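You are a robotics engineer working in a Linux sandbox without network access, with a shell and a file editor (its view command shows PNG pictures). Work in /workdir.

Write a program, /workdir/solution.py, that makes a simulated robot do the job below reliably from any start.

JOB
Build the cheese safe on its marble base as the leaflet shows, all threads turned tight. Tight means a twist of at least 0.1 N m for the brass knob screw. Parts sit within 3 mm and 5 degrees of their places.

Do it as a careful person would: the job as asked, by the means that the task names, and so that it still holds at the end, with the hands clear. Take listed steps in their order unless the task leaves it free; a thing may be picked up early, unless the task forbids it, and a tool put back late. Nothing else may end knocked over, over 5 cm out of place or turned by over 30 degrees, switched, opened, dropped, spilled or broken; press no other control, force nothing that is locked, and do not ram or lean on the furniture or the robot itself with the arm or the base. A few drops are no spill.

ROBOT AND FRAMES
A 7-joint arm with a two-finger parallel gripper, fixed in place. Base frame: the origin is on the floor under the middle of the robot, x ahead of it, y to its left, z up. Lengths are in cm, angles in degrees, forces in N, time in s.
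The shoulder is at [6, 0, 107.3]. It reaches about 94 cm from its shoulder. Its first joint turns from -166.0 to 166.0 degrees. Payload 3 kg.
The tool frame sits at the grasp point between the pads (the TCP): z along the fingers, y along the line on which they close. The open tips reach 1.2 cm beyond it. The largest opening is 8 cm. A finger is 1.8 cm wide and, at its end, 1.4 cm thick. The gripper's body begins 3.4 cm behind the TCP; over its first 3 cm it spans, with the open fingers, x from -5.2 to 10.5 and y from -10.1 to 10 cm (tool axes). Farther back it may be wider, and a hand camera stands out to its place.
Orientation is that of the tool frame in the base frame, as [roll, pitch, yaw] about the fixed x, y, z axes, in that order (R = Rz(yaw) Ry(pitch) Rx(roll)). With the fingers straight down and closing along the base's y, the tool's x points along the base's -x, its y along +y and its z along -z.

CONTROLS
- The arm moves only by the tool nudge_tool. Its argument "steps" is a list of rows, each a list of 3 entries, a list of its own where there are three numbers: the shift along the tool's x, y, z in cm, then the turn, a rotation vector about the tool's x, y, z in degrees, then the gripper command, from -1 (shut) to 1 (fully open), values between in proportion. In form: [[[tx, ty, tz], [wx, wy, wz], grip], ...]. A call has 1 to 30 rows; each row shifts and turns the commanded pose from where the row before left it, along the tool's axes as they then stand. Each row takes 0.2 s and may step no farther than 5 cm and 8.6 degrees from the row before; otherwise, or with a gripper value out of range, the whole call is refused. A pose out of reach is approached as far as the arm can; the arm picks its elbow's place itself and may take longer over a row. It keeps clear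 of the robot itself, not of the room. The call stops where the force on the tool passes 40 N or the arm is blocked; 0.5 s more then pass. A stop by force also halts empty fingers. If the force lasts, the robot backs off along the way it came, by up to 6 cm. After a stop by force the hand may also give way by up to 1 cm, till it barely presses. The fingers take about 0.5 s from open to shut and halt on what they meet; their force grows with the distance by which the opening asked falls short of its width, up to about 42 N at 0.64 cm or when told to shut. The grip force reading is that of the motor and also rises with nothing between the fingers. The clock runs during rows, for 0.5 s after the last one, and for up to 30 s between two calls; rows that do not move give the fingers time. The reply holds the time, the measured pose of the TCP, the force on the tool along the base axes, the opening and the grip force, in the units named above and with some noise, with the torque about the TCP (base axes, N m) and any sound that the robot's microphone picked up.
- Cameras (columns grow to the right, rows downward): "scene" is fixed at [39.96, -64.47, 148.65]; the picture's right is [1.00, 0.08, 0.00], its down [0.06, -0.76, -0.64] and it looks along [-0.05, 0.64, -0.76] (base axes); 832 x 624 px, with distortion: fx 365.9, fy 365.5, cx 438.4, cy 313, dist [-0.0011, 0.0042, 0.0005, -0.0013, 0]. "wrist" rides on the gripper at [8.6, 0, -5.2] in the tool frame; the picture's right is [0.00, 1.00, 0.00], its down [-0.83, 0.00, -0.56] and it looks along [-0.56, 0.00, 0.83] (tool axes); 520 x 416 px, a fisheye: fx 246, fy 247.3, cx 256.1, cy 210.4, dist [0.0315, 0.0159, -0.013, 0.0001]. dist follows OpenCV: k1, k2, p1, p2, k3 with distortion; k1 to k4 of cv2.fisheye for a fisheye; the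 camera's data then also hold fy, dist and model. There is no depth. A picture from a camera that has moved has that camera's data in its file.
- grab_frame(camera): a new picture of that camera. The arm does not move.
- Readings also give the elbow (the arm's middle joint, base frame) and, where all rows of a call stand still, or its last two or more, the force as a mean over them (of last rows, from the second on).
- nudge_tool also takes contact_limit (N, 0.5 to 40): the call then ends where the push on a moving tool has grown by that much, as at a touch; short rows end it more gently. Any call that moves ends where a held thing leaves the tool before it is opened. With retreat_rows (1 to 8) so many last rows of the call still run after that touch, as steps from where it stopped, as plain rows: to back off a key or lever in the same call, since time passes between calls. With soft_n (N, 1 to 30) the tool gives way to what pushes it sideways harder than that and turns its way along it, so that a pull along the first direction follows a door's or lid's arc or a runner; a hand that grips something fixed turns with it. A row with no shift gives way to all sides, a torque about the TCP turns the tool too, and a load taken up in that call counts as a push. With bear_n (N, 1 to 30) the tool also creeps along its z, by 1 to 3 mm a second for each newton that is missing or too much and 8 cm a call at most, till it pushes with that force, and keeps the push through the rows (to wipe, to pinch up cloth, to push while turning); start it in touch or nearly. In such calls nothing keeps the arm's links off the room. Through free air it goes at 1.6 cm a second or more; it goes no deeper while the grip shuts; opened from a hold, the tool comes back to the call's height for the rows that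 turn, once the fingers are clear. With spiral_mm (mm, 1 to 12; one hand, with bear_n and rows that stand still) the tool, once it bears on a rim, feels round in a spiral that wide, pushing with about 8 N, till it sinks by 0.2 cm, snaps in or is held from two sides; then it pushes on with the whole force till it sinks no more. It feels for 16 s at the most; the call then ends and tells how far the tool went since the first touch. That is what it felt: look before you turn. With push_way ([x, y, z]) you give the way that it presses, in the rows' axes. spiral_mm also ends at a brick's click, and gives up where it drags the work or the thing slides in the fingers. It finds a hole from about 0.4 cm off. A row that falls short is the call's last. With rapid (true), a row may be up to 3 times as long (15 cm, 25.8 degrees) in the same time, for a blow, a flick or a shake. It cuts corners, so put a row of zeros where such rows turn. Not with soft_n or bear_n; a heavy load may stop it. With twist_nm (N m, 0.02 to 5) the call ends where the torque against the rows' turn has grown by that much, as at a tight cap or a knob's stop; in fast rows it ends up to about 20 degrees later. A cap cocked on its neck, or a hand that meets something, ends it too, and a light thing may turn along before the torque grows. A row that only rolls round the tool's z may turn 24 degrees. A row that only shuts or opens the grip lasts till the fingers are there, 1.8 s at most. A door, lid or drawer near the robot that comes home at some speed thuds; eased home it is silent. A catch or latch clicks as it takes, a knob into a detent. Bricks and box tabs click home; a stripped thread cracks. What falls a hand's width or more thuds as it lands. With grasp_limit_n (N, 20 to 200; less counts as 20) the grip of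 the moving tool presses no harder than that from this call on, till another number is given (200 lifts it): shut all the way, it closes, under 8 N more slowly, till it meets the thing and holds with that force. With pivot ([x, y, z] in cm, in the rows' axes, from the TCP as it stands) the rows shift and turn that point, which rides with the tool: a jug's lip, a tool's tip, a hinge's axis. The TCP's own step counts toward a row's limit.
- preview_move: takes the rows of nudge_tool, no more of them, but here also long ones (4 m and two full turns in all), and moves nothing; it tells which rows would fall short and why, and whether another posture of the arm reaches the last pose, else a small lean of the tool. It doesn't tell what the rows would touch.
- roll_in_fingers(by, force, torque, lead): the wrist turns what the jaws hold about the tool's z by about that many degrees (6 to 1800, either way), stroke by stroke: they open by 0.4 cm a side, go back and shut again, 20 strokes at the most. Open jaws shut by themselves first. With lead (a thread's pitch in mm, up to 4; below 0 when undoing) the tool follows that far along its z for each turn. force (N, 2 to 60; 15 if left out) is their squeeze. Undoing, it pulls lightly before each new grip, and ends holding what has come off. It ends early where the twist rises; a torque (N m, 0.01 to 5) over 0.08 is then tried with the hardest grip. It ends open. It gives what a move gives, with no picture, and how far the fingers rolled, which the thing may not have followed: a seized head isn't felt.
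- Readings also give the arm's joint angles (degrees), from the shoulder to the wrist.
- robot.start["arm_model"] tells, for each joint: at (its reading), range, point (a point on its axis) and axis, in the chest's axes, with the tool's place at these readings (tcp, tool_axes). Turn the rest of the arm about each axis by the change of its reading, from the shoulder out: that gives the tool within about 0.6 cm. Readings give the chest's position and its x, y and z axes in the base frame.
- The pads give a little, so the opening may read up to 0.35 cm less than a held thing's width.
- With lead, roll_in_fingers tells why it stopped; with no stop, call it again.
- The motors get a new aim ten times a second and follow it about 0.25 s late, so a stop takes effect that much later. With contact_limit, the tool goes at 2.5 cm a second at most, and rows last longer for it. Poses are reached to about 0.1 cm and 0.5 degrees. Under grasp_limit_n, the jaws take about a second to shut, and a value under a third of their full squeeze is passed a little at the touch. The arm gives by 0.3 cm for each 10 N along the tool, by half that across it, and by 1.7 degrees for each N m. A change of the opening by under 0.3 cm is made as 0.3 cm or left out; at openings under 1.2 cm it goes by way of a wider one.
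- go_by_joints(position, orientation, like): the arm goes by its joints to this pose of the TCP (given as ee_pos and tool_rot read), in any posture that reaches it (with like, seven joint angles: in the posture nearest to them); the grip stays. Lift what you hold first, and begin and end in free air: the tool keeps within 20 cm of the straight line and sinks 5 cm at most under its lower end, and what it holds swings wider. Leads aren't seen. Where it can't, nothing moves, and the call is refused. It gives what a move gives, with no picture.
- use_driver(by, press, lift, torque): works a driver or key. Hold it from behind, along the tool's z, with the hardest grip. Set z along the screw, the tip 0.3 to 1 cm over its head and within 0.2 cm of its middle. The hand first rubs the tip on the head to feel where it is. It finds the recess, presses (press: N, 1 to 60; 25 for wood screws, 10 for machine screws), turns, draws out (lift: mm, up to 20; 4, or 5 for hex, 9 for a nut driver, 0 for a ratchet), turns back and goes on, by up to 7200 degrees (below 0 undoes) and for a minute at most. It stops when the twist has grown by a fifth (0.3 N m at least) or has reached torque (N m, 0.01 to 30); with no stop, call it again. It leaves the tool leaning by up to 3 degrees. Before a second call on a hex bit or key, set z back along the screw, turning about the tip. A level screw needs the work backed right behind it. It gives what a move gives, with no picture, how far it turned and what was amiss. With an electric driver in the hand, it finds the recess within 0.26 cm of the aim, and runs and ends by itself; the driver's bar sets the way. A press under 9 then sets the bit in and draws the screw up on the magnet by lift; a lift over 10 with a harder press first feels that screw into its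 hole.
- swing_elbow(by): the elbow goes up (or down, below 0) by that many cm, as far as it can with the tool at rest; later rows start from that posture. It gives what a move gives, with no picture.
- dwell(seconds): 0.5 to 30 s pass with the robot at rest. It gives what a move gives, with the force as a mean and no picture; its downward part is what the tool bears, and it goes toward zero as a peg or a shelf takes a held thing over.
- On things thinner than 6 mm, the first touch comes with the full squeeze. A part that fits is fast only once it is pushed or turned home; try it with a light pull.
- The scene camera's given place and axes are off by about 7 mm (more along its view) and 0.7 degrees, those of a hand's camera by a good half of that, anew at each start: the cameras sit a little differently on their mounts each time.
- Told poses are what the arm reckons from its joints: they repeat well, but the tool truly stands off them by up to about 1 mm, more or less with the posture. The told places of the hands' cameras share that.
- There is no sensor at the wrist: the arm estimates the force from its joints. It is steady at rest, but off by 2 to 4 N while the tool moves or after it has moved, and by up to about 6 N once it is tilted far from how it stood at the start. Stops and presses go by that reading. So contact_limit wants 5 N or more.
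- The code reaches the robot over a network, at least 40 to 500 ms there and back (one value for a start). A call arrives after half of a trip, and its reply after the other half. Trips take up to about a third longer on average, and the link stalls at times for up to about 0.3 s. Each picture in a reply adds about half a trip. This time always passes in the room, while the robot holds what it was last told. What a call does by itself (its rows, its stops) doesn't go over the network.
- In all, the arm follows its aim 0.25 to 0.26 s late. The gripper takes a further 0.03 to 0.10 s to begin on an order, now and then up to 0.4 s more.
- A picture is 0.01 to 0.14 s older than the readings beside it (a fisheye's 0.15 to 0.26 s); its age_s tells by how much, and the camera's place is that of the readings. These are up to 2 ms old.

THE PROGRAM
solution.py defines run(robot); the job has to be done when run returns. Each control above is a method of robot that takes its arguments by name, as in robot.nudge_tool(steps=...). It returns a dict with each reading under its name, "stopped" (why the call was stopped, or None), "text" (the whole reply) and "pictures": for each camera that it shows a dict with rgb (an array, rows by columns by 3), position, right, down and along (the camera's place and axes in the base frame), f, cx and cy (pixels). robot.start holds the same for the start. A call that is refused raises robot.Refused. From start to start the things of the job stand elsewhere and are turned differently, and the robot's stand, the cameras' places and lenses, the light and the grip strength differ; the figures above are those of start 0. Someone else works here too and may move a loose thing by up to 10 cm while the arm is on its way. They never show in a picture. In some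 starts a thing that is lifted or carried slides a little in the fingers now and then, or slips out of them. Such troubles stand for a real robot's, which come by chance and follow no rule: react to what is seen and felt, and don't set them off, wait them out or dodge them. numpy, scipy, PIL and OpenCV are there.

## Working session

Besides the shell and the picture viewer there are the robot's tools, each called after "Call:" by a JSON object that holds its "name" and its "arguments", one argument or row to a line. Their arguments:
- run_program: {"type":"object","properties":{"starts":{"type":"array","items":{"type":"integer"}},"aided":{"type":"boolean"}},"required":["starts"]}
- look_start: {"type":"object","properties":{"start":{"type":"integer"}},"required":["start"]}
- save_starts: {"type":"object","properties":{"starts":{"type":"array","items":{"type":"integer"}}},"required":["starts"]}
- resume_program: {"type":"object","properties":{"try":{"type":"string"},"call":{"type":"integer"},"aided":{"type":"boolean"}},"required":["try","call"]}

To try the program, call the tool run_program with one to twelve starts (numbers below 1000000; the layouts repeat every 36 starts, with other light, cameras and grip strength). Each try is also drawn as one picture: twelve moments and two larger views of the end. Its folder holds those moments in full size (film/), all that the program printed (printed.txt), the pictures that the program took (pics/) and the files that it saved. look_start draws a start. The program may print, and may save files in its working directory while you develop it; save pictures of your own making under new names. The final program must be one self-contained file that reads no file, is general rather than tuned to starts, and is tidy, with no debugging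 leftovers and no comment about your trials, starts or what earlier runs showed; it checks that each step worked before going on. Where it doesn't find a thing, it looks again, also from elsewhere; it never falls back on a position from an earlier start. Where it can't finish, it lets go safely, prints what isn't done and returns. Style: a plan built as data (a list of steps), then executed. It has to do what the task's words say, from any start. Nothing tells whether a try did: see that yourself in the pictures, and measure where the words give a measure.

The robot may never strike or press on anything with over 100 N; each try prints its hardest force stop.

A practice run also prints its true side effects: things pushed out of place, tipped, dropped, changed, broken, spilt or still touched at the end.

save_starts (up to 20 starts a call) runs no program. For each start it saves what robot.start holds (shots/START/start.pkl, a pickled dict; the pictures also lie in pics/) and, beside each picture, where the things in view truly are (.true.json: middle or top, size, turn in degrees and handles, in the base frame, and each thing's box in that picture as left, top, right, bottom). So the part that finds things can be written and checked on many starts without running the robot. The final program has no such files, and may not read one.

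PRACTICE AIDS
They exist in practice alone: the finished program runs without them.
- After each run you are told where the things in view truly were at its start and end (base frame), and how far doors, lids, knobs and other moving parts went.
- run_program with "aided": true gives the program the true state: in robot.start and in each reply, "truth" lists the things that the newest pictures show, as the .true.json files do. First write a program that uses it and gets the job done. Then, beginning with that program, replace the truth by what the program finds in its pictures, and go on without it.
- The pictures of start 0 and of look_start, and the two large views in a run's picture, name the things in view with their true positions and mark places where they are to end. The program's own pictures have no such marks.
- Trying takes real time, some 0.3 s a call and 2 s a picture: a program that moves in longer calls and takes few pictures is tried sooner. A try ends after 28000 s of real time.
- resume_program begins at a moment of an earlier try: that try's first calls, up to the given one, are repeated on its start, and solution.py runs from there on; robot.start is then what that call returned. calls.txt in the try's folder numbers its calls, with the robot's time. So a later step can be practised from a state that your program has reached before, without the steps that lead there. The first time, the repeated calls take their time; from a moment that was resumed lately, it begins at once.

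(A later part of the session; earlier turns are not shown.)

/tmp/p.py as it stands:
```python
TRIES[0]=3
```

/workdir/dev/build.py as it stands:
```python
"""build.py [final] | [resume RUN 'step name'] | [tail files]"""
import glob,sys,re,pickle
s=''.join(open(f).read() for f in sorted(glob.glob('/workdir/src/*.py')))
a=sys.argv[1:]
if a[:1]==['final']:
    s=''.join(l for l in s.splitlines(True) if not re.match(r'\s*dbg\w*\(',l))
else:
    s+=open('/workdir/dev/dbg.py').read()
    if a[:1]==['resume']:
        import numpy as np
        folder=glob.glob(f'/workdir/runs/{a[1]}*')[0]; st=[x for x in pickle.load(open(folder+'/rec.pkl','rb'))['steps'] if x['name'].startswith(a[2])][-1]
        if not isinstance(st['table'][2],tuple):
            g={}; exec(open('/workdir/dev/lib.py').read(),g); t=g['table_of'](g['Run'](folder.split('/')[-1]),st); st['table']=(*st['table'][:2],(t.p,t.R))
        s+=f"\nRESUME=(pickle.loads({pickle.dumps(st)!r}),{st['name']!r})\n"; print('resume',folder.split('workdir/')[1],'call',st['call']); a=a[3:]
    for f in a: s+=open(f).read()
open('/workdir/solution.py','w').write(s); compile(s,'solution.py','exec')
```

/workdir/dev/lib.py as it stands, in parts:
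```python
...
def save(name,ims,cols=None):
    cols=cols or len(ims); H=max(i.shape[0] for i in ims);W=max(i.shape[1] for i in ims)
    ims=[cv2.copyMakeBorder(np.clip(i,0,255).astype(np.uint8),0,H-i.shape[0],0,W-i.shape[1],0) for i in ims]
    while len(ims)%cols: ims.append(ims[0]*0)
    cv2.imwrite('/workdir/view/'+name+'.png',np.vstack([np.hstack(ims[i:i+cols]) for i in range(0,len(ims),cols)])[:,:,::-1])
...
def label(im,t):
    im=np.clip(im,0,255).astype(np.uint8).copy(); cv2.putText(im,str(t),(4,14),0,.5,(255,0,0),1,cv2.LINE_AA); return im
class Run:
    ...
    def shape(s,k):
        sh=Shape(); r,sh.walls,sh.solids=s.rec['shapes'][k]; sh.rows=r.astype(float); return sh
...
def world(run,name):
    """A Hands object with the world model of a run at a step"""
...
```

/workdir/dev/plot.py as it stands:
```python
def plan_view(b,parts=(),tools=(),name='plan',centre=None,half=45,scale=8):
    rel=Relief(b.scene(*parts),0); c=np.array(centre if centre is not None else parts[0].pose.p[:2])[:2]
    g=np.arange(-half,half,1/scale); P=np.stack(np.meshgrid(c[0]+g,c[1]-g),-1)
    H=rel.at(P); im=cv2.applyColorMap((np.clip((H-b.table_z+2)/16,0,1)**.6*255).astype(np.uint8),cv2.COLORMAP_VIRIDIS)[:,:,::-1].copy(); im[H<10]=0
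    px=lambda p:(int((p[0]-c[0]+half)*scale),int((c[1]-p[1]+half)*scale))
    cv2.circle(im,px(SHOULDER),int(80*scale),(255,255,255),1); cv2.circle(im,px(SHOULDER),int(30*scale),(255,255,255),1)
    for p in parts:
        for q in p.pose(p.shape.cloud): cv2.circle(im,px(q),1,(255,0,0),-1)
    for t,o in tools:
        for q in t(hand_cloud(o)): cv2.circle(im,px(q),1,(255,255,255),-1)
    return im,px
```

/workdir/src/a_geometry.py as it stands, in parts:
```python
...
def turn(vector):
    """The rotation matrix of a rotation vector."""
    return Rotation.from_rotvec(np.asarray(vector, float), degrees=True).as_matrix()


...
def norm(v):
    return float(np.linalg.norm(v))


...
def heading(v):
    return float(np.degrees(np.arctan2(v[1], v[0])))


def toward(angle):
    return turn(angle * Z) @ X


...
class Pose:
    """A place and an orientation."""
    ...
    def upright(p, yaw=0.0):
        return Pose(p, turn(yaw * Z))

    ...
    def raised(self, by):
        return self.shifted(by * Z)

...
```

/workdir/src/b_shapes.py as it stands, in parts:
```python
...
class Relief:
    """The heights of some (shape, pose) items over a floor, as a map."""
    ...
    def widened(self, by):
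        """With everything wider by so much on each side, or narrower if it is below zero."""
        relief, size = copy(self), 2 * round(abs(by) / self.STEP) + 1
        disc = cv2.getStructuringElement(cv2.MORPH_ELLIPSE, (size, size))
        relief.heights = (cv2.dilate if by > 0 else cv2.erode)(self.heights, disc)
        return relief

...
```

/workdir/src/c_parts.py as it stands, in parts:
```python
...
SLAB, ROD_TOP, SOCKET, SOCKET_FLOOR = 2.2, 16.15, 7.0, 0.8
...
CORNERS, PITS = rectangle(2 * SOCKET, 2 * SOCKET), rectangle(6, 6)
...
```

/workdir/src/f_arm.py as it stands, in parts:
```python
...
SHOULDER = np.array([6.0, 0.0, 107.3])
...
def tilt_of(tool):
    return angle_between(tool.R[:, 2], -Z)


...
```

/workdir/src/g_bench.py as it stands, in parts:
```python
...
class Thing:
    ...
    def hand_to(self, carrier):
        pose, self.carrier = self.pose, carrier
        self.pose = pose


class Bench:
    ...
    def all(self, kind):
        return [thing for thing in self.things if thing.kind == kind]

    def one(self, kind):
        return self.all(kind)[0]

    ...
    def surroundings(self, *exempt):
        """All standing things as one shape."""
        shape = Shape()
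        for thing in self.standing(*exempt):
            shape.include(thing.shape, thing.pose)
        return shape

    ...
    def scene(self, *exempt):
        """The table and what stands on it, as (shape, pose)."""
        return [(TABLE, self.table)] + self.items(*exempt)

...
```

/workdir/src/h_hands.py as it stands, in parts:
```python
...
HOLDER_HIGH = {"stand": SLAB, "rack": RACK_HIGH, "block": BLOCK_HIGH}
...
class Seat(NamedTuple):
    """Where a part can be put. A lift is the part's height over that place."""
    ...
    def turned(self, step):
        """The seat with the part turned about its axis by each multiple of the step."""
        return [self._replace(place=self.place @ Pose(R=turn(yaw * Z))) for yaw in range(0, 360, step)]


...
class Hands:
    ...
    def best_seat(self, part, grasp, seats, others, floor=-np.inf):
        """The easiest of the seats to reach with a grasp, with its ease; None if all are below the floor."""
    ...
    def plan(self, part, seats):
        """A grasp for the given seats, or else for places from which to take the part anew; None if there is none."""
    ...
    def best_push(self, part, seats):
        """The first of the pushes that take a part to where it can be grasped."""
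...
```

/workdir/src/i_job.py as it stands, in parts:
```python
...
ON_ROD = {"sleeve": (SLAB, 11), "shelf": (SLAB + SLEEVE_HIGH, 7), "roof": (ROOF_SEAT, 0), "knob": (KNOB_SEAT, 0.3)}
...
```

```bash
cd /workdir && grep -v "^  \. \|view\|fallen" runs/049_start2/trace.txt | cut -c1-220 | head -60
```

```text
STEP end call 253 cpu 1
STEP panel call 261 cpu 2
push panel [-4.27 -0.53  0.  ] from [69.36  6.7  74.27] toward [65.88  6.27 74.34] [77.44  7.7  75.44]
guess panel (0.58, 0.66) 404 [65.88  6.17 74.29] 90.67 (0.66, 0.63, 0.64)
TRUTH panel [([65.9, 6.2, 74.3], 7.0, 90)]
grasp panel yaw 180.0 tilt 0.0 (1.0, 90.67, 90.67) [5.2 0.  9.2] to base 0.0
width panel 0.53
   fit 11  base [9] q0.84 n665 [-0.03  0.02 -0.03  0.    0.   -0.04] | [45.95 51.36 74.01] 43.25 T [-0.05  0.06 -0.02] -180 tilt 0
   fit 12 held panel [9] q1.00 n56 [ 0.58  0.57  0.31  4.85 -5.13 -0.02] | [41.9  57.   90.15] -137.23 T [ 0.06  0.09 -0.03] 180 tilt 7
   fit 13 held panel [10] q0.96 n56 [-0.   -0.   -0.   -0.01  0.03  0.02] | [41.24 56.48 87.32] -137.14 T [ 0.04  0.06 -0.03] 180 tilt 0
   fit 14  base [10] q0.87 n649 [ 0.02 -0.02 -0.03  0.    0.   -0.01] | [45.97 51.34 74.  ] 43.24 T [-0.03  0.04 -0.02] -180 tilt 0
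down panel [0. 0. 0.] 2.3 -0.08
   fit 15  panel [11] q1.00 n52 [-0.02  0.02  0.02  0.    0.   -0.  ] | [41.16 56.43 76.26] -136.95 T [-0.04  0.03  0.11] -180 tilt 0
STEP end call 301 cpu 8
END cpu 8
```

```bash
cd /workdir && cat > dev/t_fuzz.py <<'E'
"""t_fuzz.py kind n seed: random lying states -> can the planner get the part in?"""
exec(open('/workdir/dev/lib.py').read()); exec(open('/workdir/dev/plot.py').read())
import time
kind,n,seed=sys.argv[1],int(sys.argv[2]),int(sys.argv[3]); rng=np.random.default_rng(seed)
RUNS=['025_start0','025_start12','025_start2','025_start4','025_start5','025_start6','025_start8','025_start9','029_start7','029_start10','029_start28','029_start29','028_start11']
STEP={'sleeve':['slide the sleeve'],'post':['set post 1','set post 2','set post 3','set post 4'],'panel':['slide in panel %d'%i for i in (1,2,3,4)],'knob':['put on the knob'],'screw':['run the screw'],'driver':['tighten'],'shelf':['slide the shelf']}[kind]
W={}; fails=[]; ok=0; npush=[]
def seats_for(b,step):
    base=b.one('base')
    if kind in ON_ROD: z,d=ON_ROD[kind]; return Seat(base,Pose(z*Z),ROD_TOP-z,d).turned(30)
    if kind=='post': x,y=CORNERS[int(step[-1])-1]; return [Seat(base,Pose.upright((x,y,.8),heading((-x,-y))-45),1.4)]
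    if kind=='panel': i=int(step[-1])-1; return Seat(base,Pose.upright(7*toward(90*i+90)+2.2*Z,90*i),10.6,3).turned(180)
    if kind=='screw': return Seat(base,Pose(16.1*Z),.9,.4).turned(30)
    return Seat(b.one('block'),Pose((0,3,.5)),4,.5).turned(30)
while ok+len(fails)<n:
    run,step=rng.choice(RUNS),rng.choice(STEP)
    try: R,b,h=world(run,step)
    except IndexError: continue
    c=[p for p in b.all(kind) if p.carrier is not b.one('base') and not p.lost]
    if not c or any(t.carrier is b.arm for t in b.things): continue
    p=min(c,key=lambda p:norm(p.pose.p-SHOULDER)); a,z=p.pose.p,b.one('base').pose.p
    if p.carrier: p.home=Seat(p.carrier,p.place,HOLDER_HIGH[p.carrier.kind]-p.place.p[2])
    p.hand_to(None); p.fallen=True; rel=Relief(b.scene(p),0)
    for k in range(300):
        at=a+rng.uniform(0,1)*(z-a)+rng.normal(size=3)*6
        Rm=turn(rng.uniform(0,360)*Z)@(turn(90*X) if kind!='shelf' and not(kind=='knob' and rng.random()<.6) else turn(180*X*rng.integers(2)))@turn((0 if kind=='panel' else 90*rng.integers(4))*Z)
        pose=Pose(at-Rm@p.shape.middle,Rm); H=rel.at(pose(p.shape.cloud)); lvl=H.max()
        if lvl<78.6 and lvl>70 and rel.widened(-1).at(at)>lvl-.1: break
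    else: continue
    p.pose=pose.raised(lvl-pose(p.shape.cloud)[:,2].min()); first=p.pose; seats=seats_for(b,step); log=[]; t=time.time(); good=False
    try:
        for k in range(9):
            g=h.plan(p,seats)
            if not g: push=h.best_push(p,seats); p.pose=push.end; log.append('push%.0f'%norm(push.shift)); continue
            s=h.best_seat(p,g,h.goals,b.surroundings(p))[1]; log.append('t%.0f>%s'%(tilt_of(p.pose@g),s.carrier.kind if s.carrier else 'bed' if s.place.lean>20 else 'rest'))
            if s.carrier is seats[0].carrier: good=True; break
            p.place,p.carrier,p.fallen=s.place,s.carrier,not s.carrier
    except Trouble as e: log.append('TROUBLE')
    if not good or '-v' in sys.argv: print('ok  ' if good else 'FAIL',len(fails),run,step,first(p.shape.middle).round(1),'lean %.0f r %.0f'%(first.lean,norm((first(p.shape.middle)-SHOULDER)[:2])),log,'%.0fs'%(time.time()-t),flush=True)
    npush.append(sum(l.startswith('push') for l in log))
    if good: ok+=1
    else:
        p.carrier=None; fails.append(label(plan_view(b,[p],half=35,scale=5)[0],len(fails)))
print(kind,'ok',ok,'of',n,'pushes',np.bincount(npush))
if fails: save('fuzz_'+kind,fails[:12],min(4,len(fails)))
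E
(timeout 560 python3 dev/t_fuzz.py panel 24 1 -v | grep -v "^    table" > /tmp/f1.txt 2>&1 &  timeout 560 python3 dev/t_fuzz.py post 24 1 -v > /tmp/f2.txt 2>&1; wait); cat /tmp/f1.txt /tmp/f2.txt
```

```text
ok   0 025_start0 slide in panel 1 [ 51.4 -30.7  74.3] lean 90 r 55 ['push2', 't90>base'] 1s
FAIL 0 025_start12 slide in panel 2 [62.5 39.2 77. ] lean 90 r 69 ['TROUBLE'] 2s
ok   1 025_start2 slide in panel 1 [32.8 39.1 74.3] lean 90 r 47 ['t90>base'] 0s
FAIL 1 025_start6 slide in panel 4 [49.9 29.2 76.9] lean 90 r 53 ['TROUBLE'] 2s
ok   2 025_start4 slide in panel 3 [40.8 33.5 74.3] lean 90 r 48 ['t90>base'] 0s
ok   2 025_start2 slide in panel 1 [41.9 32.  74.3] lean 90 r 48 ['push8', 't90>base'] 1s
FAIL 2 025_start0 slide in panel 4 [ 62.  -20.5  76.9] lean 90 r 60 ['TROUBLE'] 3s
FAIL 3 025_start2 slide in panel 3 [56.4 38.  76.9] lean 90 r 63 ['TROUBLE'] 3s
ok   4 025_start4 slide in panel 4 [67.9 44.2 76.9] lean 90 r 76 ['push8', 't90>base'] 3s
FAIL 4 029_start7 slide in panel 4 [67.1 53.2 76.9] lean 90 r 81 ['TROUBLE'] 1s
FAIL 5 025_start0 slide in panel 1 [ 67.1 -21.5  76.9] lean 90 r 65 ['TROUBLE'] 0s
FAIL 6 025_start12 slide in panel 2 [57.6 34.9 77. ] lean 90 r 62 ['TROUBLE'] 3s
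ok   7 025_start2 slide in panel 1 [40.1 28.5 74.3] lean 90 r 44 ['t90>base'] 0s
ok   7 025_start0 slide in panel 4 [ 68.9 -26.1  76.9] lean 90 r 68 ['push7', 't90>base'] 2s
ok   7 025_start9 slide in panel 3 [59.8 24.7 76.9] lean 90 r 59 ['t90>base'] 0s
FAIL 7 025_start4 slide in panel 3 [64.3 46.8 76.9] lean 90 r 75 ['TROUBLE'] 1s
ok   8 029_start7 slide in panel 1 [45.2 38.7 74.3] lean 90 r 55 ['push19', 't90>base'] 3s
ok   8 025_start0 slide in panel 4 [ 61.6 -20.8  76.9] lean 90 r 59 ['t90>base'] 0s
FAIL 8 029_start29 slide in panel 1 [67.8 55.2 74.3] lean 90 r 83 ['TROUBLE'] 0s
ok   9 025_start6 slide in panel 3 [46.6 26.4 76.9] lean 90 r 48 ['t90>base'] 0s
ok   9 025_start0 slide in panel 3 [ 51.  -24.7  74.3] lean 90 r 51 ['push1', 't90>base'] 1s
FAIL 9 025_start9 slide in panel 2 [57.9 24.3 76.9] lean 90 r 57 ['TROUBLE'] 1s
FAIL 10 025_start2 slide in panel 4 [59.  41.9 76.9] lean 90 r 68 ['TROUBLE'] 2s
ok   11 029_start7 slide in panel 2 [58.3 45.3 76.9] lean 90 r 69 ['t90>base'] 0s
panel ok 13 of 24 pushes [18  6]
ok   0 025_start8 set post 3 [31.3 44.2 75.1] lean 90 r 51 ['t20>rest', 't0>base'] 1s
ok   0 025_start6 set post 4 [19.2 55.4 75.1] lean 90 r 57 ['t20>rest', 't0>base'] 1s
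ok   0 029_start10 set post 4 [12.3 63.3 77.3] lean 90 r 64 ['t20>rest', 't0>base'] 1s
ok   0 025_start6 set post 1 [15.5 47.9 75.1] lean 90 r 49 ['t20>rest', 't0>base'] 1s
ok   0 025_start9 set post 4 [33.1 43.1 75.1] lean 90 r 51 ['t20>rest', 't0>base'] 1s
ok   0 029_start7 set post 2 [13.9 73.8 77.3] lean 90 r 74 ['t20>rest', 't0>base'] 2s
ok   0 025_start5 set post 4 [38.1 59.1 75.1] lean 90 r 67 ['t25>rest', 't0>base'] 5s
FAIL 0 029_start29 set post 1 [36.4 72.8 76.3] lean 90 r 79 ['t20>rest', 'push1', 'push1', 'push1', 'push1', 'push1', 'push1', 'push1', 'push1'] 8s
ok   1 025_start6 set post 3 [13.3 55.6 77.3] lean 90 r 56 ['t20>rest', 't0>base'] 2s
ok   1 029_start10 set post 4 [32.  59.9 75.1] lean 90 r 65 ['t20>rest', 't0>base'] 1s
ok   1 029_start28 set post 3 [34.9 62.9 76.3] lean 90 r 69 ['t20>rest', 't0>base'] 1s
ok   1 025_start5 set post 4 [32.4 60.9 75.1] lean 90 r 66 ['t25>rest', 't0>base'] 1s
ok   1 025_start9 set post 4 [22.3 56.4 77.3] lean 90 r 59 ['t20>rest', 't0>base'] 1s
ok   1 025_start0 set post 4 [50.8  9.  75.1] lean 90 r 46 ['t30>rest', 't0>base'] 1s
ok   1 025_start5 set post 4 [15.9 74.2 75.1] lean 90 r 75 ['t20>rest', 't0>base'] 1s
ok   1 025_start9 set post 3 [31.7 46.1 75.1] lean 90 r 53 ['t25>rest', 't0>base'] 3s
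ok   1 025_start8 set post 2 [23.3 50.7 77.3] lean 90 r 54 ['t50>rest', 't0>base'] 3s
ok   1 025_start9 set post 3 [25.3 52.8 77.3] lean 90 r 56 ['t20>rest', 't0>base'] 1s
ok   1 025_start4 set post 1 [32.  56.7 75.1] lean 90 r 62 ['t25>rest', 't0>base'] 3s
ok   1 025_start2 set post 2 [18.4 61.8 75.1] lean 90 r 63 ['t20>rest', 't0>base'] 1s
ok   1 029_start28 set post 1 [51.6 57.7 77.3] lean 90 r 74 ['t55>rest', 't0>base'] 3s
ok   1 029_start10 set post 3 [30.3 56.7 75.1] lean 90 r 62 ['t20>rest', 't0>base'] 1s
ok   1 025_start4 set post 1 [30.4 61.9 75.1] lean 90 r 67 ['t20>rest', 't0>base'] 1s
ok   1 025_start2 set post 1 [21.3 51.8 75.1] lean 90 r 54 ['t20>rest', 't0>base'] 1s
post ok 23 of 24 pushes [23  0  0  0  0  0  0  0  1]
```

View /workdir/view/fuzz_panel.png

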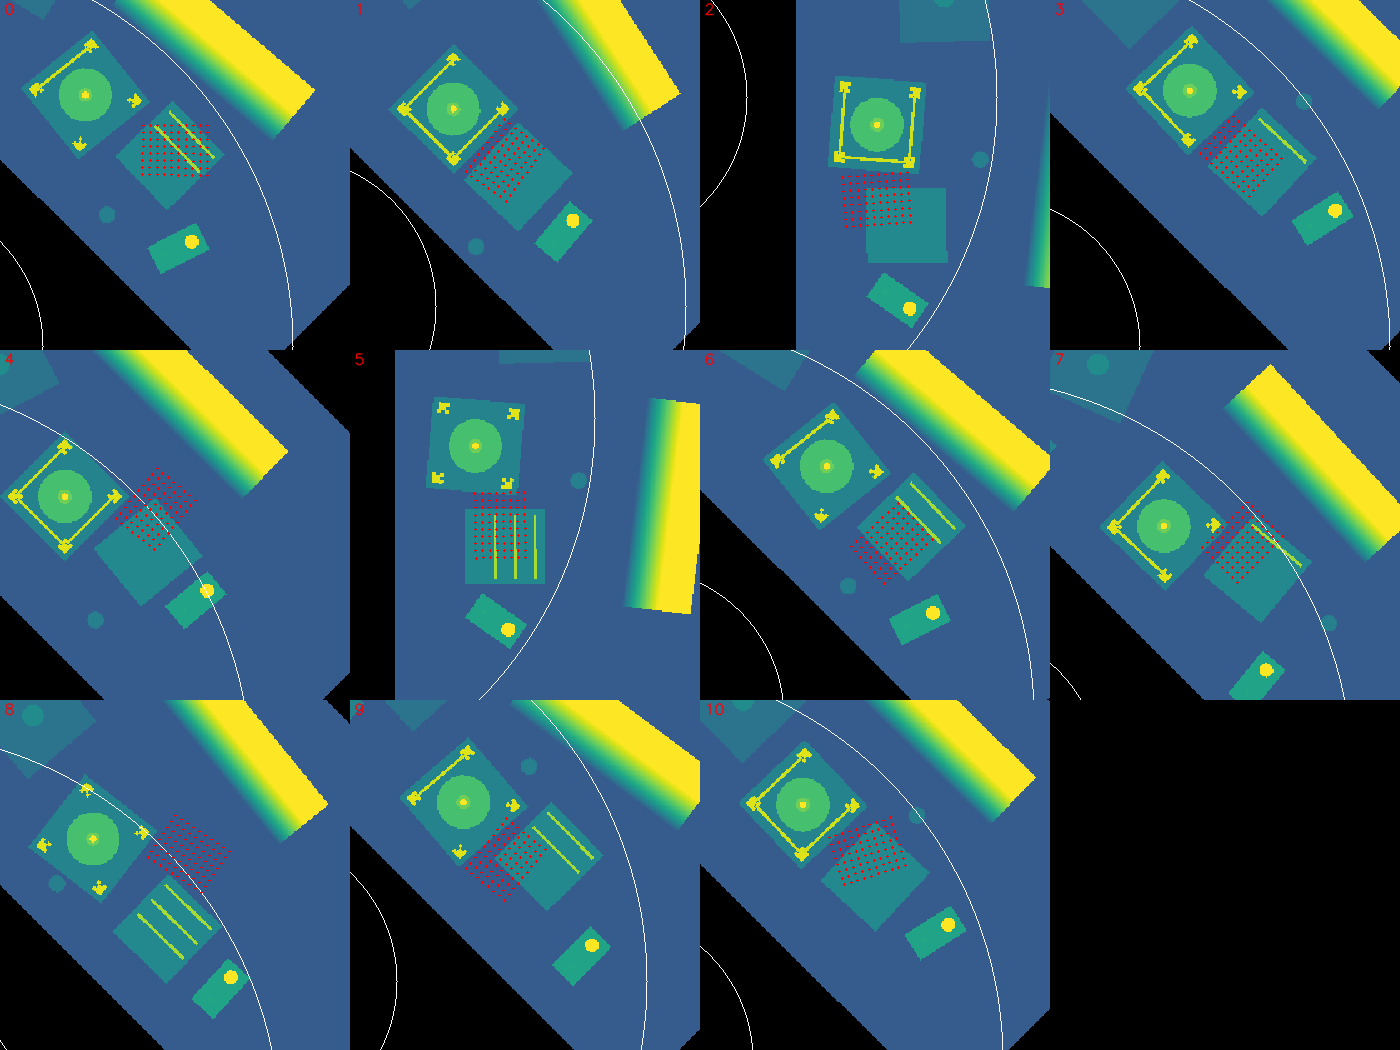

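```bash
cd /workdir; echo "TRIES[0]=14" > /tmp/p.py; python3 dev/build.py /tmp/p.py
```

```text
(no output)
```

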